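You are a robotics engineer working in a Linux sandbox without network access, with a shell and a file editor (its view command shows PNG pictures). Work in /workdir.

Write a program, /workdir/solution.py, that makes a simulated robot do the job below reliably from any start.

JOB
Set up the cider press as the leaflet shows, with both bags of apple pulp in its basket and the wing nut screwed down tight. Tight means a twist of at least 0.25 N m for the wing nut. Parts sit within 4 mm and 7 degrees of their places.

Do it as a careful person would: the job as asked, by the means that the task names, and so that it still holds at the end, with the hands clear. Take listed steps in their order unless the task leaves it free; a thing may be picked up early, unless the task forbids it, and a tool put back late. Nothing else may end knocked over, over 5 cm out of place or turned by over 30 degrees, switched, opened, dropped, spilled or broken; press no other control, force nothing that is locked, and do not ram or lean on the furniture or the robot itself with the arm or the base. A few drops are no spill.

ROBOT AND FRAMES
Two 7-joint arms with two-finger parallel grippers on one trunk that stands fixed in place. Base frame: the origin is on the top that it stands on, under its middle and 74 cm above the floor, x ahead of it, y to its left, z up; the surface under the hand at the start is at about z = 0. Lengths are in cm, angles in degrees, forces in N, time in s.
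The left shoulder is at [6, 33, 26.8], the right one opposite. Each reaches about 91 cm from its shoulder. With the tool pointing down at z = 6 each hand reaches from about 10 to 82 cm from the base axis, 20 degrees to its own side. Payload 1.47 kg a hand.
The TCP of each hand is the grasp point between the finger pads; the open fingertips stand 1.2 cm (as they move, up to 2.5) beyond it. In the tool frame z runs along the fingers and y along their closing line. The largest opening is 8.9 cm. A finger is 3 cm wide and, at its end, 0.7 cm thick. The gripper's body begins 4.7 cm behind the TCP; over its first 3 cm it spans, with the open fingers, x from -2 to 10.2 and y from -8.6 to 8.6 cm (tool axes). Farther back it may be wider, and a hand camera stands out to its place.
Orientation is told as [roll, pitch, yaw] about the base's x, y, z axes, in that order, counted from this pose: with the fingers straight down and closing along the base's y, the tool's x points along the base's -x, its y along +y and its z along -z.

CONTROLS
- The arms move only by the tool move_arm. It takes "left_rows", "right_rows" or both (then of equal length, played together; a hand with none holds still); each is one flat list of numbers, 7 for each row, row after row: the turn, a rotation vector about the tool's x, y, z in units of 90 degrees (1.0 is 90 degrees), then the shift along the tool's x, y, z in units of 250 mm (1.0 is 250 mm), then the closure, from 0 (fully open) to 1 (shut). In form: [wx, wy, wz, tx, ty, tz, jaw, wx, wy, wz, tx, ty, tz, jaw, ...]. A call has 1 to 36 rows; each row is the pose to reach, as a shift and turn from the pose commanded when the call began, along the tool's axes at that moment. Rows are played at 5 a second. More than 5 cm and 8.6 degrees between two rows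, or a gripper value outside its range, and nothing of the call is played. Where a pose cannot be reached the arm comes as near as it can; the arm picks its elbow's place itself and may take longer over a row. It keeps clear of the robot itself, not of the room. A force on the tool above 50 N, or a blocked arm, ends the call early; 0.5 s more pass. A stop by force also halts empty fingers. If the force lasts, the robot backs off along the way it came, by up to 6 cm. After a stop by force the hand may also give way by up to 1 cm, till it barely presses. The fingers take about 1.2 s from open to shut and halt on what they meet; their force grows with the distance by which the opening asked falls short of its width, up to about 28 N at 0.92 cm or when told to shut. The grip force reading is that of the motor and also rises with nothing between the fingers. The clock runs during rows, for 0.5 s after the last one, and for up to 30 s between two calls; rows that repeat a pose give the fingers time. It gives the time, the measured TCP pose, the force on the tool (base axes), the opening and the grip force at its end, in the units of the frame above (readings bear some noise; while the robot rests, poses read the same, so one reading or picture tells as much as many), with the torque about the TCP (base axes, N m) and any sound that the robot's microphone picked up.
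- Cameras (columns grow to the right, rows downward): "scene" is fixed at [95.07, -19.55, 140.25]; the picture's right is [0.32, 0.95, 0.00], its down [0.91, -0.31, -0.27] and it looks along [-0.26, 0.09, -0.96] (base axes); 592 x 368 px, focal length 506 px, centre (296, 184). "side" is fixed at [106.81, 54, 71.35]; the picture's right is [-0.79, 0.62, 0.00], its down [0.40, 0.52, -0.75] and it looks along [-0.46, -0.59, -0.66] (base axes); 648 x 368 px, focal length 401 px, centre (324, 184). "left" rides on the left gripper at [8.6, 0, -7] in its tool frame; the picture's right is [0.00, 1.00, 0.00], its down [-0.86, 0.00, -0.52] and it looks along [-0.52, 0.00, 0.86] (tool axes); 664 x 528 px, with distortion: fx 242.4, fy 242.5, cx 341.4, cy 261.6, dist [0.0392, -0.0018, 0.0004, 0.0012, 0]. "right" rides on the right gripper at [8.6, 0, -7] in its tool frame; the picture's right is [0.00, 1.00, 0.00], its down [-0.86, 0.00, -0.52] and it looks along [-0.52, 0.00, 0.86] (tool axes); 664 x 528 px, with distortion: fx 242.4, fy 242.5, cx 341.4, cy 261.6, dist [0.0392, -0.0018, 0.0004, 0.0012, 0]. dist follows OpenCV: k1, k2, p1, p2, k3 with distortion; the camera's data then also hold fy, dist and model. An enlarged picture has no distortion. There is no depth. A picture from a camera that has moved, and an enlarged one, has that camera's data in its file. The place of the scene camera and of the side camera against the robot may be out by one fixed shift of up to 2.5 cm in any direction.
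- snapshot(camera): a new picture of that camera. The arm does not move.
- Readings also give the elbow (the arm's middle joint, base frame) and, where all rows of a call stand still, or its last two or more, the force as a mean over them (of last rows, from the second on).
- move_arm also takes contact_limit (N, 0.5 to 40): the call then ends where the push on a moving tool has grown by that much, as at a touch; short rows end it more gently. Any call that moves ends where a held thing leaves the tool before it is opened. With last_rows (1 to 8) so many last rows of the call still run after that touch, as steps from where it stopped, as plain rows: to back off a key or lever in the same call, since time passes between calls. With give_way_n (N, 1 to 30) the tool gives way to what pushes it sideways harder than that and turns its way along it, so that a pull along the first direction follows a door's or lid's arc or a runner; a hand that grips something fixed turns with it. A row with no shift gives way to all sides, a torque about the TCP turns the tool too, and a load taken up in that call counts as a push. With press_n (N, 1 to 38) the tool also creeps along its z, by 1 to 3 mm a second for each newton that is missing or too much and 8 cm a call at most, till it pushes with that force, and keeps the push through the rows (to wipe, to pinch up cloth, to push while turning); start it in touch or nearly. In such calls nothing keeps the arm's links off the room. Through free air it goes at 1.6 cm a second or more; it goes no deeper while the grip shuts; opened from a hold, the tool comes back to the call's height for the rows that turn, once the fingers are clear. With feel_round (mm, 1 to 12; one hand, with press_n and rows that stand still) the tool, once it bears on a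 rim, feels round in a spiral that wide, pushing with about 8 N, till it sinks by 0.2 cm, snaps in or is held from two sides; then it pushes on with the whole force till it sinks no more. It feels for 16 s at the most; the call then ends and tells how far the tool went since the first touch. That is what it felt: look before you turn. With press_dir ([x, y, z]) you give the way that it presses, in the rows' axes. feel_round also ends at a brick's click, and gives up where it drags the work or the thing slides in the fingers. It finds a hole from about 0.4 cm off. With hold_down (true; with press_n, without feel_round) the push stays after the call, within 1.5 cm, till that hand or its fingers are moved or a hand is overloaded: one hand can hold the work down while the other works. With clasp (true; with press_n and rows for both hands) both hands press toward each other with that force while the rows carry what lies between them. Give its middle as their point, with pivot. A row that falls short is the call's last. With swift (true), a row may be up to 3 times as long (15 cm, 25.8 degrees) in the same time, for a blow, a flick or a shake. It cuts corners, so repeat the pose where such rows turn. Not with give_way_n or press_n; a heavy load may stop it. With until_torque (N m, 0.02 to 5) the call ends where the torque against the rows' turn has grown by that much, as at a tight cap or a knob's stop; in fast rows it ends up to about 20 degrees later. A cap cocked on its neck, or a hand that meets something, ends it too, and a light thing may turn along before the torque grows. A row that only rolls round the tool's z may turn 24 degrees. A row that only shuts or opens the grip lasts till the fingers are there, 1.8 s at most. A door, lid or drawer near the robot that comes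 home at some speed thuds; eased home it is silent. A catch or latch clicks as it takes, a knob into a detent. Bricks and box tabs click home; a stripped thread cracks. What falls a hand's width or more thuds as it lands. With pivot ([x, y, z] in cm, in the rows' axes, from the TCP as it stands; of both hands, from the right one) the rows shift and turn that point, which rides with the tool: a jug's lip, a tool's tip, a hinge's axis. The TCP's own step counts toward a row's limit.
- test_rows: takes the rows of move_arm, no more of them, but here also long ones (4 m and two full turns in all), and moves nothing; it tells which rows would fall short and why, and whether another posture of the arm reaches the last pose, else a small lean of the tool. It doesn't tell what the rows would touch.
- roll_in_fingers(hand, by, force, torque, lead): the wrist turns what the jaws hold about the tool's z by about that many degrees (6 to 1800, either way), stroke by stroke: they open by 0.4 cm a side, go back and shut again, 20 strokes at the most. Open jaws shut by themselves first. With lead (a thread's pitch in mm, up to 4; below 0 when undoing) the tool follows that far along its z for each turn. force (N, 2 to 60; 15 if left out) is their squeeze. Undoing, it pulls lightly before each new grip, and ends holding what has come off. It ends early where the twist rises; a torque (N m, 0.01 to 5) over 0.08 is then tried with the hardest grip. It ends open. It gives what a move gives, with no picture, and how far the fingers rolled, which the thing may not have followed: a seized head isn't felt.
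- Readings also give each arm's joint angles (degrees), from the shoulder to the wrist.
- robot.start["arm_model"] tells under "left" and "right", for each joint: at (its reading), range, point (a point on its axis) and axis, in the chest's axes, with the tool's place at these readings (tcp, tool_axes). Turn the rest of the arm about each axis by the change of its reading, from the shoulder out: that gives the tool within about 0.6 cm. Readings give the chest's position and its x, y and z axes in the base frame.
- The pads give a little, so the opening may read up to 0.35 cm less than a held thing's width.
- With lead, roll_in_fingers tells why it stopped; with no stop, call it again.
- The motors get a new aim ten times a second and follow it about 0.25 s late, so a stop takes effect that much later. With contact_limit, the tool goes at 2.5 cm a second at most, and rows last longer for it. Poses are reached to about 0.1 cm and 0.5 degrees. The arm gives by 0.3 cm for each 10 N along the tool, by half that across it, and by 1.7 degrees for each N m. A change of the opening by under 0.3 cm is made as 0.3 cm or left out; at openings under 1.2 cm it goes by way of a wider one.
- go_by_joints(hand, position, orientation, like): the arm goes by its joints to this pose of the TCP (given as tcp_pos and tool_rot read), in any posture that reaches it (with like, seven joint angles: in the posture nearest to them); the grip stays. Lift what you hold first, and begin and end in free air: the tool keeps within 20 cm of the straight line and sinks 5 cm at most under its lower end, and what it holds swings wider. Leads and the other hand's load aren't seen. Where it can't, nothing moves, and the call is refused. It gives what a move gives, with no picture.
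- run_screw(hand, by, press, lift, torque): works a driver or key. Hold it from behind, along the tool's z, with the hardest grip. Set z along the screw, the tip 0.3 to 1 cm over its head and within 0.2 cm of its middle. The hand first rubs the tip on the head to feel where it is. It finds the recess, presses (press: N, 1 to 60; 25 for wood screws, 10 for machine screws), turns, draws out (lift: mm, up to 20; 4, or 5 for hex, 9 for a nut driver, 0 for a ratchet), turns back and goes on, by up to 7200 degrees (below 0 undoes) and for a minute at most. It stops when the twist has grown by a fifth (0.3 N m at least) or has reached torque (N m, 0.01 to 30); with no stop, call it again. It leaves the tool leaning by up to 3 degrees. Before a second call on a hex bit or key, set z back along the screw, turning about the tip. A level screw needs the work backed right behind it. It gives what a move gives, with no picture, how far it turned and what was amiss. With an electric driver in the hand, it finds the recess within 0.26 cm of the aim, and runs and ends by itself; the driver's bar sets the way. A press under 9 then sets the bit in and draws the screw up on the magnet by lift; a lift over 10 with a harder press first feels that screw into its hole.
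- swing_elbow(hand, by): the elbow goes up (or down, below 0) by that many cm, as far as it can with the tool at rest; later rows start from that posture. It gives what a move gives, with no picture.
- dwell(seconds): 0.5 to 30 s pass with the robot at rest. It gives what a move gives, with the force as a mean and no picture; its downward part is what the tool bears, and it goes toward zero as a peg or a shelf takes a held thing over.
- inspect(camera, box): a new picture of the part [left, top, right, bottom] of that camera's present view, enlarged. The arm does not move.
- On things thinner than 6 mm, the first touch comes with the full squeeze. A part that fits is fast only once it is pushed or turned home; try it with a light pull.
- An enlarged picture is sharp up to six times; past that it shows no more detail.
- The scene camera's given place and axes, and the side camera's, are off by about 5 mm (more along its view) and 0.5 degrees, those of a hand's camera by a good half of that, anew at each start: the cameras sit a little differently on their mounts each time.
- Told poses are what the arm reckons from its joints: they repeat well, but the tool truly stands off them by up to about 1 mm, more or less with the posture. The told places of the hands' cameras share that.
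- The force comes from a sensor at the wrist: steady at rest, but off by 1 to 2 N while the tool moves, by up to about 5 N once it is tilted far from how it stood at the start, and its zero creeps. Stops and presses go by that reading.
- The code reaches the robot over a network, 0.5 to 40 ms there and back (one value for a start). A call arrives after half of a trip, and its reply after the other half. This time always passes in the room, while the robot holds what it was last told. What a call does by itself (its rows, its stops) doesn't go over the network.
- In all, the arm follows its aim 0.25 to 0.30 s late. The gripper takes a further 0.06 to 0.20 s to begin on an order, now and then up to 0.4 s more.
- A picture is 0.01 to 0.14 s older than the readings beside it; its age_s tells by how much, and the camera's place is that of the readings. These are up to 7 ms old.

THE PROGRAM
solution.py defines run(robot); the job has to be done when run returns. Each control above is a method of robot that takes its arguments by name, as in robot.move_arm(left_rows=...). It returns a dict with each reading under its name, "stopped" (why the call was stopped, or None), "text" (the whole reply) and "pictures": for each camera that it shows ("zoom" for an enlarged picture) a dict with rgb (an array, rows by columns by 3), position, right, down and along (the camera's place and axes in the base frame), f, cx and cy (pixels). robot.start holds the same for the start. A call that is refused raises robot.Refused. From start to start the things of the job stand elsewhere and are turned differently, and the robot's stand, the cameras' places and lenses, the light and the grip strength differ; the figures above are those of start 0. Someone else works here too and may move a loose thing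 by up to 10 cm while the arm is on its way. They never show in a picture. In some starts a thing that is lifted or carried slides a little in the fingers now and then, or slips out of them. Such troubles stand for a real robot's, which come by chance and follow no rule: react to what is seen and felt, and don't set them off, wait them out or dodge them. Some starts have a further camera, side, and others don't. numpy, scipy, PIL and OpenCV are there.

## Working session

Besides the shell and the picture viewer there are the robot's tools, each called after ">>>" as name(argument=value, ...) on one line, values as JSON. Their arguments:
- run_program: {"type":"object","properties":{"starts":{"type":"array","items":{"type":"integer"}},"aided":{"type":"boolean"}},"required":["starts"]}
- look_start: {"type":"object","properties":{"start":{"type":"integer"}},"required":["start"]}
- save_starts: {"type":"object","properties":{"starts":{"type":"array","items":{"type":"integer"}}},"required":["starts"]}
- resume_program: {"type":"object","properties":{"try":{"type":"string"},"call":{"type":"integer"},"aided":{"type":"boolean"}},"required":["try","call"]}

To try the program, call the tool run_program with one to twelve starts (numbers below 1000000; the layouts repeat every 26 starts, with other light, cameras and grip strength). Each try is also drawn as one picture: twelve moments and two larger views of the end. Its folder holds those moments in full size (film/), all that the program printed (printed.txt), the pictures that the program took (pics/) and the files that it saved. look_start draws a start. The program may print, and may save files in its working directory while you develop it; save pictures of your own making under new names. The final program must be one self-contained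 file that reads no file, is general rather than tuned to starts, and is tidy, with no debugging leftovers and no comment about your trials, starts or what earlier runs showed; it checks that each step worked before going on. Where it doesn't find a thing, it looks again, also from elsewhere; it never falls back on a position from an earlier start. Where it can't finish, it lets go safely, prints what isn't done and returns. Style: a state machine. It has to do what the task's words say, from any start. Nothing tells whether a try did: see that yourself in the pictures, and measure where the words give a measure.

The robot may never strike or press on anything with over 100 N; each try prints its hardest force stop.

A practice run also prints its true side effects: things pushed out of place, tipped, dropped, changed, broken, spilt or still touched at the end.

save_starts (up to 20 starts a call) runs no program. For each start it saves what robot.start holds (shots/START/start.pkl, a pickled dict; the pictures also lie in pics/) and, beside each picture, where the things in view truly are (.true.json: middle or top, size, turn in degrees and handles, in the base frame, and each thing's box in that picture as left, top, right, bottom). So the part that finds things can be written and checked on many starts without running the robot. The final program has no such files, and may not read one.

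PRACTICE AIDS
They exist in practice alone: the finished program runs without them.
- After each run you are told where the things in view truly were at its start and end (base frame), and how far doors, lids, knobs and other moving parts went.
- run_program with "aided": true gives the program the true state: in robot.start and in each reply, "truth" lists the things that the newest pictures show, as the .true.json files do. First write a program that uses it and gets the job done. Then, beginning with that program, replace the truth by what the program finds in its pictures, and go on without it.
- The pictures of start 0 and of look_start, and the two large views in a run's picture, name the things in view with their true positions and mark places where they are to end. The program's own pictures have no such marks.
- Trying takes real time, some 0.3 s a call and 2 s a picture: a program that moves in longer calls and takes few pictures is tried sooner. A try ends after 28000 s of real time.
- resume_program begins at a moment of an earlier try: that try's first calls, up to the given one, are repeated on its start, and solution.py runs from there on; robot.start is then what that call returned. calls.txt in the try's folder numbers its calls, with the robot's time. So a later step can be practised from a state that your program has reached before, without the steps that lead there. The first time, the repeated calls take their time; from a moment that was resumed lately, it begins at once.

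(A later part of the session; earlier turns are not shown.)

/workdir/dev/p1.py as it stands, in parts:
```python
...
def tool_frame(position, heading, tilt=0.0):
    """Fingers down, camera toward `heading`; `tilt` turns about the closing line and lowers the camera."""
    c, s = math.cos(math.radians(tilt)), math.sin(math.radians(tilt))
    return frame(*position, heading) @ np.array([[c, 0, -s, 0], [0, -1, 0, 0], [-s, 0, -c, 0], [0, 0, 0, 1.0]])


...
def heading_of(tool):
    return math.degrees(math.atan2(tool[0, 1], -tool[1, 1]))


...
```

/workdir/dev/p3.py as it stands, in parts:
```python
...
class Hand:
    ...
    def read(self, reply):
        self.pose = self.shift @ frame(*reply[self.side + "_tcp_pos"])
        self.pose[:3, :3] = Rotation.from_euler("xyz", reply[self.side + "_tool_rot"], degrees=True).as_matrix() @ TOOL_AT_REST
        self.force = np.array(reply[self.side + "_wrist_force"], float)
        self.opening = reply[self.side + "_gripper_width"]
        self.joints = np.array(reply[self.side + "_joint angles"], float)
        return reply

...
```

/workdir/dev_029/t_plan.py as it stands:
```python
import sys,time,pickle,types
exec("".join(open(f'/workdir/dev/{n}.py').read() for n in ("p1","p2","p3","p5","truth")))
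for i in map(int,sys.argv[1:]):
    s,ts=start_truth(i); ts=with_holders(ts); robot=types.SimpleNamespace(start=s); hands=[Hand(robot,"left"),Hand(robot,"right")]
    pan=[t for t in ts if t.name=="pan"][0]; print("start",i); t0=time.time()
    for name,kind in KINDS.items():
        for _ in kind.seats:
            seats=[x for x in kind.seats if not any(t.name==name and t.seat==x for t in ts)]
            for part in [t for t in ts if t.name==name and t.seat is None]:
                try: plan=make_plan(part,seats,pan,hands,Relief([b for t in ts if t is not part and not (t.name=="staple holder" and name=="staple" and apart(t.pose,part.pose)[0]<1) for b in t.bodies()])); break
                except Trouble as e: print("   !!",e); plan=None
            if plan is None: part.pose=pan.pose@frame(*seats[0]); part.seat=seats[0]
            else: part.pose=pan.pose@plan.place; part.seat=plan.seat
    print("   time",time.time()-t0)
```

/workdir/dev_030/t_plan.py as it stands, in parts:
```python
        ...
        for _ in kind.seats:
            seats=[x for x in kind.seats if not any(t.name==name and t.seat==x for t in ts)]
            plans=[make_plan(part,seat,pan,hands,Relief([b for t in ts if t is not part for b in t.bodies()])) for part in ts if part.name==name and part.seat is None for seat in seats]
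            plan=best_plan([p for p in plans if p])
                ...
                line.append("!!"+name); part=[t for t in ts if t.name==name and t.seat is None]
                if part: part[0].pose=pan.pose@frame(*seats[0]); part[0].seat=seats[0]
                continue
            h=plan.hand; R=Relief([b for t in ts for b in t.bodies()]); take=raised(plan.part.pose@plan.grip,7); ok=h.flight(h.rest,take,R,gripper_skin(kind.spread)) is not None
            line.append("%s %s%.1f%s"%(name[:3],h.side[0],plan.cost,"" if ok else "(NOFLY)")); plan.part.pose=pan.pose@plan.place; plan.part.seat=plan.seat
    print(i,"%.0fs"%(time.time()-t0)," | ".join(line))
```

```bash
cd /workdir && sed -n 281,530p dev/p6.py; cat dev/lib.py
```

```text
    def choose(self):
        """Take up the leaflet's next step."""
        name = next((name for name in KINDS if self.free_seats(name)), None)
        if name is None:
            return self.tighten
        if self.missing(name) and self.searches[name] < 3:
            self.searches[name] += 1
            return self.find_parts
        plans = [make_plan(part, seat, self.pan, self.hands, self.relief(part))
                 for part in self.loose if part.name == name for seat in self.free_seats(name)]
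        self.plan = best_plan([plan for plan in plans if plan])
        if not self.plan:
            print(f"There is no {name} that can be taken to its place.")
            return self.withdraw
        show_plan(self)  #dbg
        return self.approach

    def still_there(self, reach):
        """Whether the part that is to be taken has stayed within `reach` of where it was."""
        part = self.plan.part
        expected = part.pose
        if not self.sight(self.plan.hand, part, 1.5):
            raise Trouble(f"the {part.name} is not where it was")
        gap, turn = apart(expected, part.pose)
        return gap < reach and turn < 12 * reach

    def approach(self):
        part, hand = self.plan.part, self.plan.hand
        hand.closure = 1 - KINDS[part.name].spread / FULL_OPENING
        self.fly(hand, raised(part.pose @ self.plan.grip, 7))
        if hand.drift() > 6:
            hand.unfold(hand.pose)
        return self.grasp if self.still_there(0.8) else self.choose

    def grasp(self):
        part, hand = self.plan.part, self.plan.hand
        take = part.pose @ self.plan.grip
        hand.settle(raised(take, 6))
        unladen = hand.force  #dbg
        if hand.feel(take):
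            if hand.pose[2, 3] > take[2, 3] + 0.5:
                raise Trouble(f"the fingers met something above the {part.name}")
            hand.follow([raised(hand.pose, 0.2)], 0.5)
        if not self.still_there(0.6):
            hand.follow([raised(hand.pose, 7)], 2)
            return self.choose
        hand.set_opening(0, 1)
        self.held, self.probe = inverse(self.plan.grip), np.zeros(2)
        say("width", hand.opening)  #dbg
        if not self.holding():
            raise Trouble(f"the fingers missed the {part.name}")
        self.loose.remove(part)
        hand.follow([raised(hand.pose, 4)], 2)
        say("weight", part.name, unladen - hand.force)  #dbg
        return self.carry

    def carry(self):
        name, hand = self.plan.part.name, self.plan.hand
        if not self.holding():
            raise Trouble(f"the {name} has slipped out")
        self.fly(hand, self.target(entry_height(name) + HOVER, KINDS[name].aside))
        self.check_press(hand, self.load())
        for _ in range(3):
            steady = self.check_load()
            hand.settle(self.target(entry_height(name), KINDS[name].aside))
            if steady:
                return self.place
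        raise Trouble(f"the {name} does not keep still between the fingers")

    def place(self):
        part, hand, kind = self.plan.part, self.plan.hand, KINDS[self.plan.part.name]
        entry = entry_height(part.name)
        if entry - 2.2 > kind.near:
            self.lower(entry - 2.2, entry - 2.0, kind.aside)
            self.lower(kind.near, kind.near + 0.3, kind.aside, pace=0.5)
            self.check_load()
        sunk = (hand.pose @ inverse(self.plan.grip) - self.load().pose)[2, 3]
        self.lower(max(-0.5, kind.drop - sunk) if kind.drop else -0.5, kind.drop + kind.slack, *kind.bias)
        peek("release", hand)  #dbg
        falls = kind.drop or self.height_left() > 0.4
        hand.set_opening(kind.release, 3)
        self.count_as_seated()
        hand.back_off(3)
        return self.press_home if falls else self.verify

    def count_as_seated(self):
        part, self.held = self.plan.part, None
        part.pose, part.plan, part.holder = self.pan.pose @ self.plan.place, self.plan, None
        self.seated.append(part)

    def press_home(self):
        """Press a part that had to be let go from above its place with the closed fingertips, till it is felt to sit."""
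        part, hand = self.plan.part, self.plan.hand
        peek("dropped", hand)  #dbg
        thumb = part.pose @ frame(KINDS[part.name].thumb) @ self.plan.grip
        thumb = raised(thumb, part.corners()[:, 2].max() - moved(thumb, gripper_skin(0))[:, 2].min())
        hand.set_opening(0, 1)
        hand.settle(raised(thumb, 3))
        for force in (3.0, 6.0, 12.0):
            touched = hand.feel(raised(thumb, -0.7), force, 0.25)
            height = hand.pose[2, 3] - thumb[2, 3]
            say("thumb", force, touched, "%.2f" % height, hand.force)  #dbg
            if height < 0.6:
                break
        hand.back_off(4)
        if height >= 0.6:
            print(f"The {part.name} stands {height:.1f} cm too high.")
        return self.verify

    def verify(self):
        """Look straight down the spindle at the parts that went on last, and have the worst of them set right."""
        last, hand = self.seated[-1].name, self.seated[-1].plan.hand
        self.fly(hand, hand.viewpoint(self.pan.pose[:3, 3], self.relief(), PLUMB_TILT, 37))
        view, spindle = self.check_press(hand), Thing("spindle", self.pan.pose)
        spindle.pose = self.pan.pose
        match = locate([view], spindle, 0.25, self.seated, (0.2, 0.2, 0, 0, 0, 0))
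        say("spindle %.2f" % match, (spindle.pose - self.pan.pose)[:2, 3])  #dbg
        if match > 0.6:
            self.move_press(spindle.pose)
        parts = [part for part in self.seated if part.name == last or (part.name, last) == ("staple", "bag")]
        for part in parts:
            if not self.seen_in_place(view, part):
                self.seated.remove(part)
                raise Trouble(f"the {part.name} is not in its place")
        part = max(parts, key=lambda part: self.misfit(part) * (self.corrections[part] < MOST_CORRECTIONS))
        if self.misfit(part) <= 1 or self.corrections[part] >= MOST_CORRECTIONS:
            return self.choose
        self.corrections[part] += 1
        self.plan = part.plan
        say("FIX", part.name, "%.2f" % self.misfit(part))  #dbg
        return {"bag": self.drag_bag, "staple": self.square_staple}.get(part.name, self.retake)

    def seen_in_place(self, view, part):
        """Find a seated part in a view of the press, first close to its place and then farther off."""
        place = self.pan.pose @ part.plan.place
        for reach, turn in ((0.5, 10), (2.0, 40)):
            seen = Thing(part.name, place)
            match = locate([view], seen, reach, self.things(part), SEATED, turn)
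            note("verify", [view], seen, match, self.things(part), place)  #dbg
            if match > 0.42:
                part.pose = seen.pose
                return True
        return False

    def drag_bag(self):
        """No finger fits between a bag and the basket, so set both fingertips on top of it and drag it to its place."""
        bag, hand = self.plan.part, self.plan.hand
        costs, poses = map(np.array, zip(*DRAG_POSES))
        poses = bag.pose @ poses
        room = self.relief(*(part for part in self.seated if part.name == "bag")).crowding(poses, DRAG_OPENING)
        hand.closure = 1 - DRAG_OPENING / FULL_OPENING
        pose = hand.easiest(poses, costs + np.minimum(room, 20), self.relief())
        self.fly(hand, raised(pose, 5))
        hand.settle(raised(pose, 0.8))
        if not hand.feel(raised(pose, -0.7), 4.0, 0.25) or hand.pose[2, 3] > pose[2, 3] + 1.8:
            raise Trouble("the fingertips do not find the top of the bag")
        hand.drag(between(bag.pose, self.pan.pose @ self.plan.place, 1.15) @ inverse(bag.pose), DRAG_FORCE)
        hand.back_off(4)
        return self.verify

    def square_staple(self):
        """Close the jaws on a staple's head: that turns it straight and brings the basket halves back into line."""
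        staple, hand, kind = self.plan.part, self.plan.hand, KINDS["staple"]
        place = self.pan.pose @ self.plan.place
        pose = frame(*(staple.pose - place)[:2, 3] * 0.7, kind.drop) @ place @ self.plan.grip
        hand.closure = 1 - kind.spread / FULL_OPENING
        self.fly(hand, raised(pose, 4))
        hand.settle(raised(pose, 2))
        if not hand.feel(pose, 4.0) or hand.pose[2, 3] < pose[2, 3] + 0.3:
            hand.set_opening(0, 1)
            hand.set_opening(kind.spread, 2)
        hand.back_off(4)
        return self.verify

    def retake(self):
        self.seated.remove(self.plan.part)
        self.loose.append(self.plan.part)
        return self.choose

    def tighten(self):
        nut, hand = self.seated[-1], self.plan.hand
        pose = tool_frame(nut.pose[:3, 3], heading_of(nut.pose @ self.plan.grip))
        pose[:2, 3] = self.pan.pose[:2, 3]
        pose = raised(pose, KINDS["wing nut"].grips[0][1][2, 3] + 0.2)
        hand.closure = 1 - KINDS["wing nut"].spread / FULL_OPENING
        self.fly(hand, raised(pose, 5))
        hand.settle(raised(pose, 3))
        if hand.feel(pose):
            raise Trouble("the fingers met something above the wing nut")
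        for _ in range(5):
            reply = hand.read(self.robot.roll_in_fingers(hand=hand.side, by=1800, force=15, torque=NUT_TORQUE, lead=NUT_PITCH_MM))
            say(reply["stopped"], reply["fingers rolled"], hand.pose[:3, 3] - pose[:3, 3], hand.force)  #dbg
            if "rose to the torque" in (reply["stopped"] or ""):
                self.tight = True
                break
        hand.closure = 1 - KINDS["wing nut"].spread / FULL_OPENING
        hand.follow([raised(hand.pose, 4)], 1.5)
        final(self)  #dbg
        return self.withdraw

    def clear_hands(self):
        """Put back what is carried, and bring both hands to rest."""
        if self.held is not None:
            part, hand = self.plan.part, self.plan.hand
            lost_over_place = not self.holding() and np.linalg.norm((self.target(0) - hand.pose)[:2, 3]) < 2
            if self.holding():
                self.fly(hand, raised(part.pose @ inverse(self.held), 4))
                hand.feel(raised(part.pose @ inverse(self.held), -0.5), 4.0, 0.25)
            hand.set_opening(min(FULL_OPENING, max(hand.opening + 1.0, KINDS[part.name].release)), 3)
            self.held = None
            if lost_over_place and part not in self.loose:
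                self.count_as_seated()
            elif part not in self.loose:
                self.loose.append(part)
        for hand in self.hands:
            hand.park(self.relief())

    def recover(self):
        """Make sure again of the part that was in hand, and of the press."""
        self.clear_hands()
        if self.plan and self.plan.part in self.loose:
            self.confirm(self.plan.part)
        if not self.pan:
            return self.find_press
        try:
            self.check_press(self.look_down_on(self.pan))
        except Trouble:
            return self.find_press
        return self.verify if self.seated else self.choose

    def withdraw(self):
        self.clear_hands()
        return self.report

    def report(self):
        undone = [f"{len(self.free_seats(name))} x {name} not in place" for name in KINDS if self.free_seats(name)]
        undone += ["wing nut not tight"] * (not self.tight)
        print("Not done: " + "; ".join(undone) + "." if undone else "The press is set up and the wing nut is tight.")


def run(robot):
    Job(robot).run()
import sys,pickle,time,glob,os
sys.path.insert(0,'/workdir')
for _f in ("p1","p2","p3","p4","p5","truth"): exec(compile(open(f'/workdir/dev/{_f}.py').read(),_f,'exec'))
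from montage import montage
np.set_printoptions(suppress=True,precision=2,linewidth=200)
DATA={int(p.split("start")[1].split("/")[0]):p for p in glob.glob('/workdir/runs/02[67]_*/views.pkl')}
def load(k):
    d=pickle.load(open(DATA.get(k,k),'rb'))
    for v in d["views"]: v["cam"]["rgb"]=cv2.imdecode(v["cam"]["rgb"],1)
    seen={(t["name"],tuple(t["centre"])):t for v in d["views"] for t in v["truth"]}
    seen.update({(t["name"],tuple(t["centre"])):t for t in d["start"]["truth"] if t["name"]=="press leaflet" and not any(k[0]==t["name"] for k in seen)})
    d["things"]=with_holders(true_things(seen.values())); return d
def hand_view(v,err=np.eye(4)):
    return View(v["cam"],np.eye(4),err,[(v["tool"],planes_of(gripper_bodies(v["opening"])[:-2]))])
def draw(view,things,others=(),up=1,im=None,col=None):
    if im is None: im=cv2.resize(view.rgb.astype(np.uint8),None,fx=up,fy=up,interpolation=cv2.INTER_CUBIC)
    for t in things:
        p,d,w=view.edges(t,[o for o in [*things,*others] if o is not t])
        if len(p):
            for u in (view.project(moved(t.pose,p))+0.5)*up-0.5: cv2.circle(im,(int(u[0]*16),int(u[1]*16)),14,col or (0,255,0),-1,cv2.LINE_AA,4)
    return im
def crop(im,view,thing,up=1,pad=0.8,size=590):
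    uv=(view.project(moved(thing.pose,thing.shape.corners))+.5)*up; lo,hi=uv.min(0),uv.max(0); c=(lo+hi)/2; r=(hi-lo).max()/2+pad*view.scale(thing.pose[:3,3])*up
    s=size/(2*r); return cv2.warpAffine(im,np.array([[s,0,size/2-s*c[0]],[0,s,size/2-s*c[1]]]),(size,size),flags=cv2.INTER_LINEAR)
def section(views,poses,rs,zs,angles=np.arange(0,360,6)):
    acc=np.zeros((len(zs),len(rs)))
    for V,P in zip(views,poses):
        g=np.sqrt(cv2.Sobel(V.tones,-1,1,0)**2+cv2.Sobel(V.tones,-1,0,1)**2).sum(2)[...,None]/8; g=g/(g+.05)
        R,Z,A=np.meshgrid(rs,zs,np.radians(angles)); pts=np.stack([R*np.cos(A),R*np.sin(A),Z],-1)
        acc+=sample(g,V.project(moved(P,pts.reshape(-1,3)).reshape(len(zs),-1,3))).reshape(len(zs),len(rs),-1).mean(2)
    return acc/len(views)
def show(acc,rs,zs,s):
    a=(acc-acc.min())/(acc.max()-acc.min()); im=cv2.applyColorMap((a*255).astype(np.uint8),cv2.COLORMAP_TURBO)[::-1,:,::-1]; im=cv2.resize(im,None,fx=s,fy=s,interpolation=cv2.INTER_CUBIC)
    for r in np.arange(math.ceil(rs[0]*2)/2,rs[-1],.5): x=int(((r-rs[0])/(rs[1]-rs[0])+.5)*s); cv2.line(im,(x,0),(x,9999),(255,255,255),1); cv2.putText(im,"%.1f"%r,(x+2,im.shape[0]-4),0,.5,(255,255,255))
    for z in np.arange(math.ceil(zs[0]*2)/2,zs[-1],.5): y=im.shape[0]-int(((z-zs[0])/(zs[1]-zs[0])+.5)*s); cv2.line(im,(0,y),(9999,y),(255,255,255),1); cv2.putText(im,"%.1f"%z,(2,y-2),0,.5,(255,255,255))
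    return im
RES=pickle.load(open('dev/cal.pkl','rb'))
def plane(views,poses,o,ex,ey,us,vs,edge=True):
    acc=0;n=0
    U,W=np.meshgrid(us,vs); pts=np.array(o)+U[...,None]*np.array(ex)+W[...,None]*np.array(ey)
    for V,P in zip(views,poses):
        if not hasattr(V,'g'): g=np.sqrt(cv2.Sobel(V.tones,-1,1,0)**2+cv2.Sobel(V.tones,-1,0,1)**2).sum(2)[...,None]/8; V.g=g/(g+.05)
        acc=acc+sample(V.g if edge else V.rgb,V.project(moved(P,pts.reshape(-1,3))).reshape(len(vs),-1,2))
    return acc/len(views)
def pre_views(keys=None):
  for k in keys or sorted(DATA):
    d=load(k); x,p=RES[k]
    for v in d["views"]:
        if not v["tag"].endswith("pre"): continue
        n=v["tag"][:-4]; V=hand_view(v,nudge(x[:6] if v["side"]=="left" else x[6:12]))
        t=min([t for t in d["things"] if t.name==n],key=lambda t:np.linalg.norm(V.project(moved(t.pose,t.shape.corners)).mean(0)-V.size/2))
        yield k,n,V,Thing(n,t.pose.copy()),[o for o in d["things"] if o is not t and np.linalg.norm(o.pose[:2,3]-t.pose[:2,3])<15],v
def scene_of(d):
    return View(stitch([v["cam"] for v in d["views"] if v["tag"]=="mosaic"],d["start"]["pictures"]["scene"],3))
def logs(run,tag=None,name=None):
    L=pickle.load(open(glob.glob(f'/workdir/runs/{run}*/log.pkl')[0],'rb')); out=[]
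    for e in L:
        if (tag is None or e["tag"] in tag) and (name is None or e["name"].startswith(name)):
            Vs=[]
            for v in e["views"]:
                v["cam"]["rgb"]=cv2.imdecode(v["cam"]["rgb"],1); V=View(v["cam"],screens=v["screens"]); V.pose=v["pose"]; Vs.append(V)
            e["views"]=Vs; e["view"]=Vs[0]
            e["thing"]=Thing(e["name"],e["after"]); e["others"]=[Thing(*o) for o in e["others"]]
            n=e["name"].replace(" with holder","").replace(" rim",""); e["trues"]=true_things(e["truth"]); c=[t for t in e["trues"] if t.name==n]
            e["true"]=min(c,key=lambda t:np.linalg.norm(t.corners().mean(0)-e["thing"].corners().mean(0))) if c else None
            out.append(e)
    return out
def rel(a,b,sym=1):
    d=inverse(a)@b; return np.r_[d[:3,3],0 if sym==ANY_TURN else wrap(yaw_of(d)*sym)/sym,lean_of(d)]
```

```bash
cd /workdir && python - <<'E'
import re
p='dev/p6.py'; s=open(p).read()
s=s.replace("        spindle.pose = self.pan.pose\n","")
s=s.replace("""        nut, hand = self.seated[-1], self.plan.hand
        pose = tool_frame(nut.pose[:3, 3], heading_of(nut.pose @ self.plan.grip))""","""        nut = self.seated[-1]
        hand = nut.plan.hand
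        pose = tool_frame(nut.pose[:3, 3], heading_of(nut.pose @ nut.plan.grip))""")
open(p,'w').write(s)
p='dev/t_plan.py'; s=open(p).read()
s=s.replace("t.name==name and t.seat==x","t.name==name and t.plan==x").replace("part.seat is None","part.plan is None").replace("t.seat is None","t.plan is None").replace("part[0].seat=","part[0].plan=").replace("plan.part.seat=","plan.part.plan=")
open(p,'w').write(s)
E
./build.sh dev; ls shots; nproc; for i in 0 1 2 3 4 6 7 8 9 10 11 12; do (python dev/t_plan.py $i > /tmp/plan$i.txt 2>&1 &) ; done; sleep 100; cat /tmp/plan{0,1,2,3,4,6,7,8,9,10,11,12}.txt
```

```text
1773 ../solution.py
0
1
10
11
12
2
3
4
5
6
7
8
9
2
```

```bash
sleep 120; cat /tmp/plan{0,1,2,3,4,6,7,8,9,10,11,12}.txt; pgrep -fc t_plan
```

```text
0 129s rest t24 0.0 | rest t20 0.0 | dra r2.6 | bas r6.9 | bas r8.2 | sta r3.3 | sta r3.3 | bag l3.0 | bag l4.0 | hal l5.6 | hal r6.4 | blo r5.8 | blo r7.9 | thr l3.5 | was l6.9 | win l2.7
1 128s rest t18 0.0 | rest t25 0.0 | dra r3.0 | bas r6.8 | bas r8.1 | sta r3.2 | sta r3.3 | bag l2.5 | bag l3.1 | hal l4.8 | hal l5.1 | blo r5.8 | blo r8.2 | thr l3.7 | was l6.8 | win l2.7
2 130s rest t15 0.0 | rest t27 0.0 | dra r2.9 | bas r7.0 | bas r9.2 | sta r3.4 | sta r5.3 | bag l2.6 | bag l3.9 | hal l5.2 | hal l6.5 | blo r5.8 | blo r7.9 | thr l3.7 | was l6.9 | win l2.8
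3 130s rest t23 0.0 | rest t19 0.0 | dra r3.0 | bas r7.0 | bas r8.4 | sta r3.5 | sta r3.5 | bag l3.0 | bag l4.8 | hal l5.0 | hal l8.4 | blo r5.7 | blo r7.7 | thr l3.8 | was l6.9 | win l2.7
4 129s rest t12 0.0 | rest t29 0.0 | dra r3.1 | bas r6.9 | bas l9.2 | sta r3.3 | sta r6.6 | bag l2.9 | bag l3.3 | hal l7.2 | hal l7.4 | blo l6.0 | blo l5.8 | thr l3.7 | was l7.0 | win l2.8
6 129s rest t23 0.0 | rest t21 0.0 | dra r2.7 | bas r7.3 | bas r9.3 | sta r3.3 | sta r3.4 | bag l3.0 | bag l4.7 | hal l6.1 | hal l7.0 | blo r5.6 | blo r7.6 | thr l3.8 | was l6.9 | win l2.7
7 129s rest t20 0.0 | rest t23 0.0 | dra r2.7 | bas r7.0 | bas r8.4 | sta r3.5 | sta r3.5 | bag l3.6 | bag l4.1 | hal l5.1 | hal l6.4 | blo r5.7 | blo r7.7 | thr l3.7 | was l6.8 | win l2.7
8 129s rest t18 0.0 | rest t26 0.0 | dra r2.8 | bas r7.0 | bas r8.6 | sta r3.4 | sta r4.7 | bag l3.5 | bag l3.9 | hal l5.1 | hal l5.6 | blo r5.7 | blo r7.8 | thr l3.7 | was l6.8 | win l2.7
9 128s rest t28 0.0 | rest t13 0.0 | dra r2.8 | bas r7.5 | bas r7.9 | sta r3.5 | sta r3.5 | bag l2.8 | bag r4.5 | hal l7.0 | hal l8.4 | blo r5.9 | blo r4.9 | thr l4.8 | was l6.9 | win l3.6
10 130s rest t21 0.0 | rest t23 0.0 | dra r2.7 | bas r6.8 | bas r8.2 | sta r3.2 | sta r3.3 | bag l3.0 | bag l3.6 | hal l6.0 | hal l8.0 | blo r5.5 | blo r7.7 | thr l3.7 | was l6.8 | win l2.7
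11 128s rest t21 0.0 | rest t21 0.0 | dra r3.1 | bas r7.8 | bas r9.1 | sta r8.9 | sta r12.3 | bag l2.7 | bag r4.2 | hal r7.0 | hal r8.9 | blo r6.1 | blo r8.0 | thr l2.7 | was l5.8 | win l4.0
12 129s rest t16 0.0 | rest t25 0.0 | dra r2.7 | bas r6.9 | bas r8.2 | sta r3.4 | sta r3.4 | bag l2.6 | bag l5.0 | hal l5.6 | hal l5.8 | blo r5.9 | blo r7.7 | thr l3.7 | was l6.8 | win l2.7
0
```

>>> run_program(starts=[81,82,84,85,86,89,90,104], aided=true)

```text
start 81: the program ran to its end; ended at 972 s after 515 calls; force stops 0; side effects: none; picture: runs/034_start81/film.png
truly, at the start (base frame, cm): press pan middle [47.5, -3.8, 11.1], turned 87.0 degrees; drain plate middle [46.5, -23.2, 1.6], turned 91.0 degrees; basket half middle [45.8, -38.9, 5.4], turned 91.0 degrees; lock staple middle [67.0, -42.4, 2.7], turned 91.0 degrees; apple pulp bag middle [28.7, 26.6, 3.5], turned 82.0 degrees; half-moon plate middle [44.1, 33.0, 1.8], turned 90.0 degrees; press block middle [62.6, -26.0, 1.7], turned 91.0 degrees; basket half middle [56.3, -38.7, 5.4], turned 91.0 degrees; lock staple middle [66.9, -35.4, 2.7], turned 91.0 degrees; apple pulp bag middle [54.1, 17.0, 3.9], turned 90.0 degrees; half-moon plate middle [53.1, 33.0, 1.8], turned 90.0 degrees; press block middle [62.5, -20.0, 1.7], turned 91.0 degrees; thrust plate middle [64.8, 15.5, 1.4], turned 90.0 degrees; brass washer middle [64.8, 24.5, 1.4], turned 90.0 degrees; wing nut middle [64.5, 34.5, 2.0], turned 90.0 degrees; press leaflet middle [19.2, -2.4, 13.3], turned 92.0 degrees
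truly, at the end (base frame, cm): press pan middle [47.5, -3.8, 11.1], turned 87.0 degrees; drain plate middle [46.9, -3.7, 5.7], turned 114.0 degrees; basket half middle [43.4, -3.6, 9.5], turned 87.0 degrees; lock staple middle [46.6, -11.7, 13.4], turned 87.0 degrees; apple pulp bag middle [50.0, -3.9, 8.6], turned -93.0 degrees; half-moon plate middle [44.1, -3.5, 13.5], turned 87.0 degrees; press block middle [47.2, -1.3, 16.2], turned 87.0 degrees; basket half middle [50.6, -4.0, 9.5], turned -93.0 degrees; lock staple middle [47.4, 4.2, 13.4], turned 88.0 degrees; apple pulp bag middle [44.0, -3.4, 8.6], turned 86.0 degrees; half-moon plate middle [50.0, -3.9, 13.5], turned -93.0 degrees; press block middle [47.0, -6.2, 16.2], turned 87.0 degrees; thrust plate middle [47.1, -3.8, 18.5], turned 87.0 degrees; brass washer middle [47.1, -3.8, 19.7], turned 87.0 degrees; wing nut middle [47.0, -3.8, 21.5], turned -7.0 degrees
The press is set up and the wing nut is tight.

start 82: the program ran to its end; ended at 1167 s after 593 calls; force stops 0; side effects: none; picture: runs/034_start82/film.png
truly, at the start (base frame, cm): press pan middle [54.4, 17.0, 11.1], turned 90.0 degrees; drain plate middle [40.4, -4.4, 1.6], turned 94.0 degrees; basket half middle [40.7, -20.1, 5.4], turned 94.0 degrees; lock staple middle [62.1, -22.3, 2.7], turned 94.0 degrees; apple pulp bag middle [44.5, 34.4, 3.9], turned 126.0 degrees; half-moon plate middle [44.1, 53.0, 1.8], turned 90.0 degrees; press block middle [56.6, -6.1, 1.7], turned 94.0 degrees; basket half middle [51.1, -19.3, 5.4], turned 94.0 degrees; lock staple middle [61.5, -15.3, 2.7], turned 94.0 degrees; apple pulp bag middle [54.1, 37.0, 3.9], turned 90.0 degrees; half-moon plate middle [51.7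, 50.0, 1.8], turned -86.0 degrees; press block middle [56.1, -0.1, 1.7], turned 94.0 degrees; thrust plate middle [64.8, 35.5, 1.4], turned 90.0 degrees; brass washer middle [64.8, 44.5, 1.4], turned 90.0 degrees; wing nut middle [64.5, 54.5, 2.0], turned 90.0 degrees; press leaflet middle [18.2, 5.4, 13.3], turned 85.0 degrees
truly, at the end (base frame, cm): press pan middle [54.3, 17.0, 11.1], turned 90.0 degrees; drain plate middle [53.8, 17.1, 5.7], turned 154.0 degrees; basket half middle [50.4, 17.2, 9.5], turned 89.0 degrees; lock staple middle [53.8, 9.2, 13.4], turned 86.0 degrees; apple pulp bag middle [56.8, 16.9, 8.6], turned -91.0 degrees; half-moon plate middle [50.8, 17.3, 13.5], turned 89.0 degrees; press block middle [53.8, 14.7, 16.2], turned 89.0 degrees; basket half middle [57.5, 17.0, 9.5], turned -91.0 degrees; lock staple middle [54.1, 25.1, 13.4], turned 87.0 degrees; apple pulp bag middle [50.8, 17.2, 8.6], turned 90.0 degrees; half-moon plate middle [56.9, 17.2, 13.5], turned -91.0 degrees; press block middle [53.8, 19.6, 16.2], turned 90.0 degrees; thrust plate middle [53.8, 17.0, 18.5], turned 89.0 degrees; brass washer middle [53.8, 17.1, 19.7], turned 90.0 degrees; wing nut middle [53.9, 17.0, 21.5], turned -4.0 degrees
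Setback in 'grasp': the half-moon plate is not where it was.
The press is set up and the wing nut is tight.

start 84: the program ran to its end; ended at 1003 s after 537 calls; force stops 0; side effects: none; picture: runs/034_start84/film.png
truly, at the start (base frame, cm): press pan middle [52.7, -2.5, 11.1], turned 86.0 degrees; drain plate middle [44.9, -23.0, 1.6], turned 87.0 degrees; basket half middle [39.4, -38.9, 5.4], turned -23.0 degrees; lock staple middle [64.0, -43.6, 2.7], turned 87.0 degrees; apple pulp bag middle [44.6, 17.0, 3.9], turned 90.0 degrees; half-moon plate middle [44.1, 33.0, 1.8], turned 90.0 degrees; press block middle [60.7, -26.8, 1.7], turned 87.0 degrees; basket half middle [53.5, -39.2, 5.4], turned 87.0 degrees; lock staple middle [64.4, -36.6, 2.7], turned 87.0 degrees; apple pulp bag middle [54.1, 17.0, 3.9], turned 90.0 degrees; half-moon plate middle [54.8, 34.7, 1.8], turned 34.0 degrees; press block middle [61.0, -20.9, 1.7], turned 87.0 degrees; thrust plate middle [64.8, 15.5, 1.4], turned 90.0 degrees; brass washer middle [64.8, 24.5, 1.4], turned 90.0 degrees; wing nut middle [64.5, 34.5, 2.0], turned 90.0 degrees; press leaflet middle [21.2, 1.1, 13.3], turned 84.0 degrees
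truly, at the end (base frame, cm): press pan middle [52.7, -2.5, 11.1], turned 86.0 degrees; drain plate middle [52.3, -2.5, 5.7], turned 99.0 degrees; basket half middle [55.9, -2.9, 9.5], turned -95.0 degrees; lock staple middle [51.7, -10.6, 13.4], turned 86.0 degrees; apple pulp bag middle [55.0, -2.7, 8.6], turned -89.0 degrees; half-moon plate middle [49.3, -2.4, 13.5], turned 86.0 degrees; press block middle [52.3, 0.0, 16.2], turned 86.0 degrees; basket half middle [48.8, -2.4, 9.5], turned 85.0 degrees; lock staple middle [53.1, 5.3, 13.4], turned 86.0 degrees; apple pulp bag middle [49.2, -2.3, 8.6], turned 88.0 degrees; half-moon plate middle [55.3, -2.6, 13.5], turned -93.0 degrees; press block middle [52.0, -4.9, 16.2], turned 86.0 degrees; thrust plate middle [52.2, -2.6, 18.5], turned 86.0 degrees; brass washer middle [52.2, -2.5, 19.7], turned 86.0 degrees; wing nut middle [52.2, -2.5, 21.5], turned -7.0 degrees
Setback in 'approach': the basket half is not where it was.
The press is set up and the wing nut is tight.

start 85: the program ran to its end; ended at 935 s after 500 calls; force stops 1, the hardest at 50 N; side effects: none; picture: runs/034_start85/film.png
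truly, at the start (base frame, cm): press pan middle [51.9, 3.0, 11.1], turned 90.0 degrees; drain plate middle [47.0, -20.8, 1.6], turned 92.0 degrees; basket half middle [46.4, -36.5, 5.4], turned 92.0 degrees; lock staple middle [67.7, -39.7, 2.7], turned 92.0 degrees; apple pulp bag middle [44.6, 22.0, 3.9], turned 90.0 degrees; half-moon plate middle [44.1, 38.0, 1.8], turned 90.0 degrees; press block middle [63.1, -23.4, 1.7], turned 92.0 degrees; basket half middle [56.9, -36.2, 5.4], turned 92.0 degrees; lock staple middle [67.5, -32.7, 2.7], turned 92.0 degrees; apple pulp bag middle [54.1, 22.0, 3.9], turned 90.0 degrees; half-moon plate middle [53.1, 38.0, 1.8], turned 90.0 degrees; press block middle [62.9, -17.4, 1.7], turned 92.0 degrees; thrust plate middle [64.8, 20.5, 1.4], turned 90.0 degrees; brass washer middle [64.8, 29.5, 1.4], turned 90.0 degrees; wing nut middle [64.5, 39.5, 2.0], turned 90.0 degrees; press leaflet middle [20.5, 4.4, 13.3], turned 77.0 degrees
truly, at the end (base frame, cm): press pan middle [51.9, 3.0, 11.1], turned 90.0 degrees; drain plate middle [51.4, 2.9, 5.7], turned 95.0 degrees; basket half middle [47.9, 3.1, 9.5], turned 89.0 degrees; lock staple middle [51.3, -5.0, 13.4], turned 87.0 degrees; apple pulp bag middle [54.4, 3.2, 8.6], turned -88.0 degrees; half-moon plate middle [54.4, 2.9, 13.5], turned -90.0 degrees; press block middle [51.3, 5.4, 16.2], turned 90.0 degrees; basket half middle [55.1, 2.9, 9.5], turned -91.0 degrees; lock staple middle [51.6, 11.0, 13.4], turned 88.0 degrees; apple pulp bag middle [48.3, 3.1, 8.6], turned 92.0 degrees; half-moon plate middle [48.5, 3.2, 13.5], turned 91.0 degrees; press block middle [51.4, 0.6, 16.2], turned 90.0 degrees; thrust plate middle [51.3, 3.0, 18.5], turned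 91.0 degrees; brass washer middle [51.4, 3.0, 19.7], turned 91.0 degrees; wing nut middle [51.4, 3.0, 21.5], turned 1.0 degrees
The press is set up and the wing nut is tight.

start 86: the program ran to its end; ended at 1005 s after 543 calls; force stops 0; side effects: none; picture: runs/034_start86/film.png
truly, at the start (base frame, cm): press pan middle [54.7, 7.2, 11.1], turned 89.0 degrees; drain plate middle [46.3, -14.7, 1.6], turned 91.0 degrees; basket half middle [45.6, -30.4, 5.4], turned 91.0 degrees; lock staple middle [66.9, -33.7, 2.7], turned 91.0 degrees; apple pulp bag middle [30.8, 38.0, 3.5], turned 75.0 degrees; half-moon plate middle [44.1, 43.0, 1.8], turned 90.0 degrees; press block middle [62.3, -17.3, 1.7], turned 91.0 degrees; basket half middle [56.1, -30.2, 5.4], turned 91.0 degrees; lock staple middle [66.7, -26.7, 2.7], turned 91.0 degrees; apple pulp bag middle [54.1, 27.0, 3.9], turned 90.0 degrees; half-moon plate middle [53.6, 45.3, 1.8], turned -67.0 degrees; press block middle [62.2, -11.3, 1.7], turned 91.0 degrees; thrust plate middle [63.6, 24.6, 1.4], turned -154.0 degrees; brass washer middle [64.8, 34.5, 1.4], turned 90.0 degrees; wing nut middle [64.5, 44.5, 2.0], turned 90.0 degrees; press leaflet middle [18.6, -1.6, 13.3], turned 96.0 degrees
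truly, at the end (base frame, cm): press pan middle [54.7, 7.2, 11.1], turned 89.0 degrees; drain plate middle [54.3, 7.2, 5.7], turned 110.0 degrees; basket half middle [50.7, 7.2, 9.5], turned 89.0 degrees; lock staple middle [54.2, -0.8, 13.4], turned 89.0 degrees; apple pulp bag middle [57.1, 7.0, 8.6], turned -90.0 degrees; half-moon plate middle [51.1, 7.2, 13.5], turned 89.0 degrees; press block middle [54.1, 4.9, 16.2], turned 89.0 degrees; basket half middle [57.9, 7.2, 9.5], turned -91.0 degrees; lock staple middle [54.4, 15.2, 13.4], turned 89.0 degrees; apple pulp bag middle [51.2, 7.3, 8.6], turned 88.0 degrees; half-moon plate middle [57.3, 7.3, 13.5], turned -91.0 degrees; press block middle [54.2, 9.6, 16.2], turned -91.0 degrees; thrust plate middle [54.2, 7.2, 18.5], turned -156.0 degrees; brass washer middle [54.2, 7.1, 19.7], turned 89.0 degrees; wing nut middle [54.2, 7.2, 21.5], turned -6.0 degrees
The press is set up and the wing nut is tight.

start 89: the program ran to its end; ended at 700 s after 449 calls; force stops 0; side effects: none; picture: runs/034_start89/film.png
truly, at the start (base frame, cm): press pan middle [46.3, -0.4, 11.1], turned 135.0 degrees; drain plate middle [55.9, -21.2, 1.6], turned 128.0 degrees; basket half middle [64.7, -34.3, 5.4], turned 128.0 degrees; lock staple middle [83.8, -24.4, 2.7], turned 128.0 degrees; apple pulp bag middle [26.6, 8.2, 3.9], turned 135.0 degrees; half-moon plate middle [14.9, 19.1, 1.8], turned 135.0 degrees; press block middle [70.5, -13.9, 1.7], turned 128.0 degrees; basket half middle [73.0, -27.9, 5.4], turned 128.0 degrees; lock staple middle [79.6, -18.9, 2.7], turned 128.0 degrees; apple pulp bag middle [33.3, 14.9, 3.9], turned 135.0 degrees; half-moon plate middle [21.3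, 25.5, 1.8], turned 135.0 degrees; press block middle [66.8, -9.1, 1.7], turned 128.0 degrees; thrust plate middle [43.7, 20.0, 1.4], turned 100.0 degrees; brass washer middle [35.6, 27.8, 1.4], turned 135.0 degrees; wing nut middle [28.3, 34.6, 2.0], turned 135.0 degrees; pulp tray middle [28.0, 21.5, 0.6], turned 135.0 degrees
truly, at the end (base frame, cm): press pan middle [46.3, -0.4, 11.1], turned 135.0 degrees; drain plate middle [46.1, -0.8, 5.7], turned 166.0 degrees; basket half middle [43.4, -3.3, 9.5], turned 134.0 degrees; lock staple middle [40.3, 4.9, 13.4], turned 134.0 degrees; apple pulp bag middle [43.9, -2.7, 8.6], turned 134.0 degrees; half-moon plate middle [14.9, 19.1, 1.8], turned 135.0 degrees; press block middle [70.4, -13.9, 1.7], turned 127.0 degrees; basket half middle [48.5, 1.8, 9.5], turned -46.0 degrees; lock staple middle [51.5, -6.5, 13.4], turned 136.0 degrees; apple pulp bag middle [48.0, 1.3, 8.6], turned -45.0 degrees; half-moon plate middle [21.3, 25.5, 1.8], turned 135.0 degrees; press block middle [66.8, -9.1, 1.7], turned 127.0 degrees; thrust plate middle [43.7, 20.0, 1.4], turned 100.0 degrees; brass washer middle [35.6, 27.8, 1.4], turned 135.0 degrees; wing nut middle [28.3, 34.6, 2.0], turned 135.0 degrees; pulp tray middle [28.0, 21.5, 0.6], turned 135.0 degrees
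Setback in 'approach': the right arm fell short by 10.7 cm and 19 degrees.
Setback in 'recover': it found no way there; nothing moved.
Setback in 'recover': it found no way there; nothing moved.
Setback in 'recover': it found no way there; nothing moved.
Setback in 'recover': it found no way there; nothing moved.
Setback in 'recover': it found no way there; nothing moved.
Setback in 'recover': it found no way there; nothing moved.
Setback in 'recover': it found no way there; nothing moved.
Setback in 'recover': it found no way there; nothing moved.
Setback in 'recover': it found no way there; nothing moved.
Setback in 'recover': it found no way there; nothing moved.
Setback in 'recover': it found no way there; nothing moved.
Setback in 'recover': it found no way there; nothing moved.
Setback in 'recover': it found no way there; nothing moved.
Setback in 'recover': it found no way there; nothing moved.
Setback in 'recover': it found no way there; nothing moved.
Setback in 'recover': it found no way there; nothing moved.
Setback in 'recover': it found no way there; nothing moved.
Setback in 'recover': it found no way there; nothing moved.
Setback in 'recover': it found no way there; nothing moved.
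Setback in 'recover': it found no way there; nothing moved.
Setback in 'withdraw': it found no way there; nothing moved.
Setback in 'withdraw': it found no way there; nothing moved.
Not done: 2 x half-moon plate not in place; 2 x block not in place; 1 x thrust plate not in place; 1 x washer not in place; 1 x wing nut not in place; wing nut not tight.

start 90: the program ran to its end; ended at 1171 s after 632 calls; force stops 0; side effects: none; picture: runs/034_start90/film.png
truly, at the start (base frame, cm): press pan middle [48.6, 7.9, 11.1], turned 87.0 degrees; drain plate middle [42.2, -14.9, 1.6], turned 98.0 degrees; basket half middle [43.3, -30.6, 5.4], turned 98.0 degrees; lock staple middle [64.8, -31.6, 2.7], turned 98.0 degrees; apple pulp bag middle [44.6, 27.0, 3.9], turned 90.0 degrees; half-moon plate middle [43.0, 44.6, 1.8], turned 48.0 degrees; press block middle [58.5, -15.8, 1.7], turned 98.0 degrees; basket half middle [53.7, -29.2, 5.4], turned 98.0 degrees; lock staple middle [63.9, -24.6, 2.7], turned 98.0 degrees; apple pulp bag middle [54.1, 27.0, 3.9], turned 90.0 degrees; half-moon plate middle [57.2, 43.8, 1.8], turned -88.0 degrees; press block middle [57.7, -9.8, 1.7], turned 98.0 degrees; thrust plate middle [64.8, 25.5, 1.4], turned 90.0 degrees; brass washer middle [64.8, 34.5, 1.4], turned 90.0 degrees; wing nut middle [64.5, 44.5, 2.0], turned 90.0 degrees; press leaflet middle [17.3, -4.0, 13.3], turned 87.0 degrees
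truly, at the end (base frame, cm): press pan middle [48.6, 7.9, 11.1], turned 87.0 degrees; drain plate middle [48.1, 7.8, 5.7], turned 103.0 degrees; basket half middle [44.6, 8.1, 9.5], turned 87.0 degrees; lock staple middle [47.8, 0.0, 13.4], turned 87.0 degrees; apple pulp bag middle [51.0, 7.8, 8.6], turned -93.0 degrees; half-moon plate middle [45.2, 8.1, 13.5], turned 86.0 degrees; press block middle [48.2, 10.3, 16.2], turned 87.0 degrees; basket half middle [51.8, 7.8, 9.5], turned -93.0 degrees; lock staple middle [48.6, 16.0, 13.4], turned 87.0 degrees; apple pulp bag middle [45.1, 8.1, 8.6], turned 86.0 degrees; half-moon plate middle [51.0, 7.8, 13.5], turned -93.0 degrees; press block middle [47.8, 5.6, 16.2], turned 87.0 degrees; thrust plate middle [48.1, 7.9, 18.5], turned 88.0 degrees; brass washer middle [48.2, 7.9, 19.7], turned 88.0 degrees; wing nut middle [48.1, 7.9, 21.5], turned -3.0 degrees
Setback in 'grasp': the right arm was stopped: stopped in row 4 (right hand): the held thing left the tool; the commanded pose is now the measured one.
The press is set up and the wing nut is tight.

start 104: the program ran to its end; ended at 1335 s after 796 calls; force stops 0; side effects: none; picture: runs/034_start104/film.png
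truly, at the start (base frame, cm): press pan middle [53.6, -3.4, 11.1], turned 91.0 degrees; drain plate middle [43.9, -22.6, 1.6], turned 85.0 degrees; basket half middle [41.7, -38.2, 5.4], turned 85.0 degrees; lock staple middle [62.5, -43.7, 2.7], turned 85.0 degrees; apple pulp bag middle [44.6, 17.0, 3.9], turned 90.0 degrees; half-moon plate middle [44.1, 33.0, 1.8], turned 90.0 degrees; press block middle [59.7, -26.9, 1.7], turned 85.0 degrees; basket half middle [52.2, -39.0, 5.4], turned 85.0 degrees; lock staple middle [63.1, -36.7, 2.7], turned 85.0 degrees; apple pulp bag middle [54.1, 17.0, 3.9], turned 90.0 degrees; half-moon plate middle [57.2, 31.8, 1.8], turned -79.0 degrees; press block middle [60.1, -20.9, 1.7], turned 85.0 degrees; thrust plate middle [63.8, 14.4, 1.4], turned 8.0 degrees; brass washer middle [64.8, 24.5, 1.4], turned 90.0 degrees; wing nut middle [64.5, 34.5, 2.0], turned 90.0 degrees; press leaflet middle [19.5, 3.8, 13.3], turned 92.0 degrees
truly, at the end (base frame, cm): press pan middle [53.6, -3.4, 11.1], turned 91.0 degrees; drain plate middle [53.2, -3.5, 5.7], turned 86.0 degrees; basket half middle [49.6, -3.3, 9.5], turned 90.0 degrees; lock staple middle [53.2, -11.4, 13.4], turned 92.0 degrees; apple pulp bag middle [56.1, -3.4, 8.6], turned -88.0 degrees; half-moon plate middle [48.3, 35.1, 2.0], turned 73.0 degrees; press block middle [59.7, -26.9, 1.7], turned 85.0 degrees; basket half middle [56.6, -3.3, 9.5], turned -90.0 degrees; lock staple middle [53.1, 4.6, 13.4], turned 92.0 degrees; apple pulp bag middle [50.2, -3.5, 8.6], turned 91.0 degrees; half-moon plate middle [50.2, -3.4, 13.5], turned 92.0 degrees; press block middle [60.1, -20.9, 1.7], turned 85.0 degrees; thrust plate middle [63.8, 14.4, 1.4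], turned 8.0 degrees; brass washer middle [64.8, 24.5, 1.4], turned 90.0 degrees; wing nut middle [64.5, 34.5, 2.0], turned 90.0 degrees
Setback in 'carry': the left arm was stopped: stopped in row 5 (left hand): the held thing left the tool; the commanded pose is now the measured one.
Not to be seen: half-moon plate
Not to be seen: half-moon plate
Not to be seen: half-moon plate
There is no half-moon plate that can be taken to its place.
Not done: 1 x half-moon plate not in place; 2 x block not in place; 1 x thrust plate not in place; 1 x washer not in place; 1 x wing nut not in place; wing nut not tight.
```

```bash
cd /workdir; python dev/score.py 034; grep -h -B3 -A3 "SETBACK\|  ! " runs/034_start85/dbg.txt | head -40; grep -n "FIX" runs/034_*/dbg.txt
```

```text
start104 unfinished
_start81 14 dra 0.12/0 bas 0.05/0 bas 0.08/0 sta 0.07/0 sta 0.02/1 bag 0.07/0 bag 0.22/-1 hal 0.13/0 hal 0.07/0 blo 0.11/0 blo 0.14/0 thr 0.11/0 was 0.11/0 win 0.03/0
_start82 14 dra 0.10/0 bas 0.26/-1 bas 0.16/-1 sta 0.20/-4 sta 0.33/-3 bag 0.12/-1 bag 0.20/0 hal 0.30/-1 hal 0.26/-1 blo 0.10/-1 blo 0.20/0 thr 0.01/0 was 0.10/0 win 0.11/0
_start84 14 dra 0.11/0 bas 0.25/-1 bas 0.24/-1 sta 0.17/0 sta 0.41/0! bag 0.14/5 bag 0.06/2 hal 0.15/0 hal 0.18/1 blo 0.09/0 blo 0.05/0 thr 0.14/0 was 0.04/0 win 0.04/0
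_start85 14 dra 0.10/0 bas 0.12/-1 bas 0.19/-1 sta 0.09/-3 sta 0.21/-2 bag 0.21/2 bag 0.17/2 hal 0.12/0 hal 0.21/1 blo 0.09/0 blo 0.01/0 thr 0.09/0 was 0.01/0 win 0.01/0
_start86 14 dra 0.11/0 bas 0.09/0 bas 0.17/0 sta 0.15/0 sta 0.07/0 bag 0.16/1 bag 0.06/-1 hal 0.15/0 hal 0.21/0 blo 0.10/0 blo 0.03/0 thr 0.01/0 was 0.11/0 win 0.01/0
_start89 unfinished
_start90 14 dra 0.13/0 bas 0.06/0 bas 0.17/0 sta 0.14/0 sta 0.12/0 bag 0.05/0 bag 0.05/-1 hal 0.06/-1 hal 0.05/0 blo 0.03/0 blo 0.18/0 thr 0.03/0 was 0.11/0 win 0.03/0
    verify  bag             m 0.79 | moved  0.10 -0.38  0.00 y -3.6 t 0.0 | err -0.05 -0.04 -0.00 y -0.3 tilt 0/0 | TRUE  0.14 -0.35  0.00 y -3.0 tilt 0
      FIX bag 2.50
[471 s, call 293, cpu 115] drag_bag
      ! move_arm stopped in row 4 (left hand): the held thing left the tool; the commanded pose is now the 
[496 s, call 307, cpu 115] verify
    press   pan             m 0.72 | moved  0.04  0.02  0.00 y  0.2 t 0.0 | err  0.05  0.02  0.00 y  0.5 tilt 0/0
    half    basket half     m 0.60 | moved -0.04 -0.02  0.00 y -1.3 t 0.0 | err  0.06 -0.00 -0.00 y  0.2 tilt 0/0 | TRUE -0.16 -0.04  0.00 y -1.0 tilt 0
--
      line up [-0.02  0.04  0.11]
    load    half-moon plate m 0.78 | moved  0.03 -0.01 -0.03 y -0.2 t 0.2 | err -0.00 -0.08  0.16 y -0.1 tilt 0/0
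      lower -0.5 [0. 0.] True left 0.13 [ 0.  -0.7  0. ]
      ! move_arm stopped in row 1 (left hand): the force on the tool passed its limit at 50 N (the readings
[580 s, call 358, cpu 124] verify
    press   pan             m 0.72 | moved  0.01  0.02  0.00 y -0.0 t 0.0 | err  0.02  0.07  0.00 y  0.4 tilt 0/0
    half    basket half     m 0.63 | moved  0.07 -0.06  0.00 y -1.3 t 0.0 | err  0.11 -0.09 -0.00 y  0.2 tilt 0/0 | TRUE -0.06 -0.04  0.00 y -1.0 tilt 0
runs/034_start104/dbg.txt:178:      FIX bag 1.45
runs/034_start104/dbg.txt:189:      FIX staple 3.23
runs/034_start104/dbg.txt:234:      FIX staple 2.09
runs/034_start104/dbg.txt:245:      FIX bag 2.55
runs/034_start104/dbg.txt:257:      FIX staple 1.77
runs/034_start104/dbg.txt:268:      FIX bag 1.11
runs/034_start104/dbg.txt:280:      FIX bag 2.18
runs/034_start104/dbg.txt:317:      FIX bag 1.03
runs/034_start104/dbg.txt:329:      FIX bag 1.88
runs/034_start81/dbg.txt:118:      FIX staple 1.10
runs/034_start81/dbg.txt:183:      FIX bag 3.00
runs/034_start81/dbg.txt:227:      FIX bag 1.13
runs/034_start82/dbg.txt:178:      FIX bag 2.13
runs/034_start82/dbg.txt:189:      FIX bag 1.64
runs/034_start82/dbg.txt:234:      FIX bag 1.51
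runs/034_start82/dbg.txt:246:      FIX staple 1.27
runs/034_start82/dbg.txt:257:      FIX staple 2.93
runs/034_start82/dbg.txt:268:      FIX staple 1.46
runs/034_start82/dbg.txt:279:      FIX staple 3.39
runs/034_start82/dbg.txt:290:      FIX staple 1.47
runs/034_start84/dbg.txt:190:      FIX bag 1.72
runs/034_start84/dbg.txt:201:      FIX staple 1.17
runs/034_start85/dbg.txt:175:      FIX bag 2.42
runs/034_start85/dbg.txt:218:      FIX bag 2.50
runs/034_start86/dbg.txt:175:      FIX bag 3.66
runs/034_start86/dbg.txt:220:      FIX bag 1.56
runs/034_start86/dbg.txt:232:      FIX staple 1.26
runs/034_start86/dbg.txt:243:      FIX staple 1.14
runs/034_start86/dbg.txt:254:      FIX bag 1.05
runs/034_start89/dbg.txt:175:      FIX bag 3.84
runs/034_start89/dbg.txt:186:      FIX staple 1.27
runs/034_start89/dbg.txt:196:      FIX staple 1.02
runs/034_start89/dbg.txt:239:      FIX staple 1.30
runs/034_start89/dbg.txt:250:      FIX bag 1.15
runs/034_start89/dbg.txt:262:      FIX bag 1.47
runs/034_start89/dbg.txt:274:      FIX bag 1.27
runs/034_start89/dbg.txt:286:      FIX bag 1.08
runs/034_start90/dbg.txt:199:      FIX bag 1.62
runs/034_start90/dbg.txt:210:      FIX staple 1.15
runs/034_start90/dbg.txt:220:      FIX staple 1.82
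runs/034_start90/dbg.txt:230:      FIX staple 1.25
runs/034_start90/dbg.txt:240:      FIX staple 1.58
runs/034_start90/dbg.txt:283:      FIX bag 2.55
runs/034_start90/dbg.txt:295:      FIX staple 1.69
runs/034_start90/dbg.txt:306:      FIX bag 1.33
runs/034_start90/dbg.txt:318:      FIX bag 1.30
runs/034_start90/dbg.txt:330:      FIX staple 1.01
```

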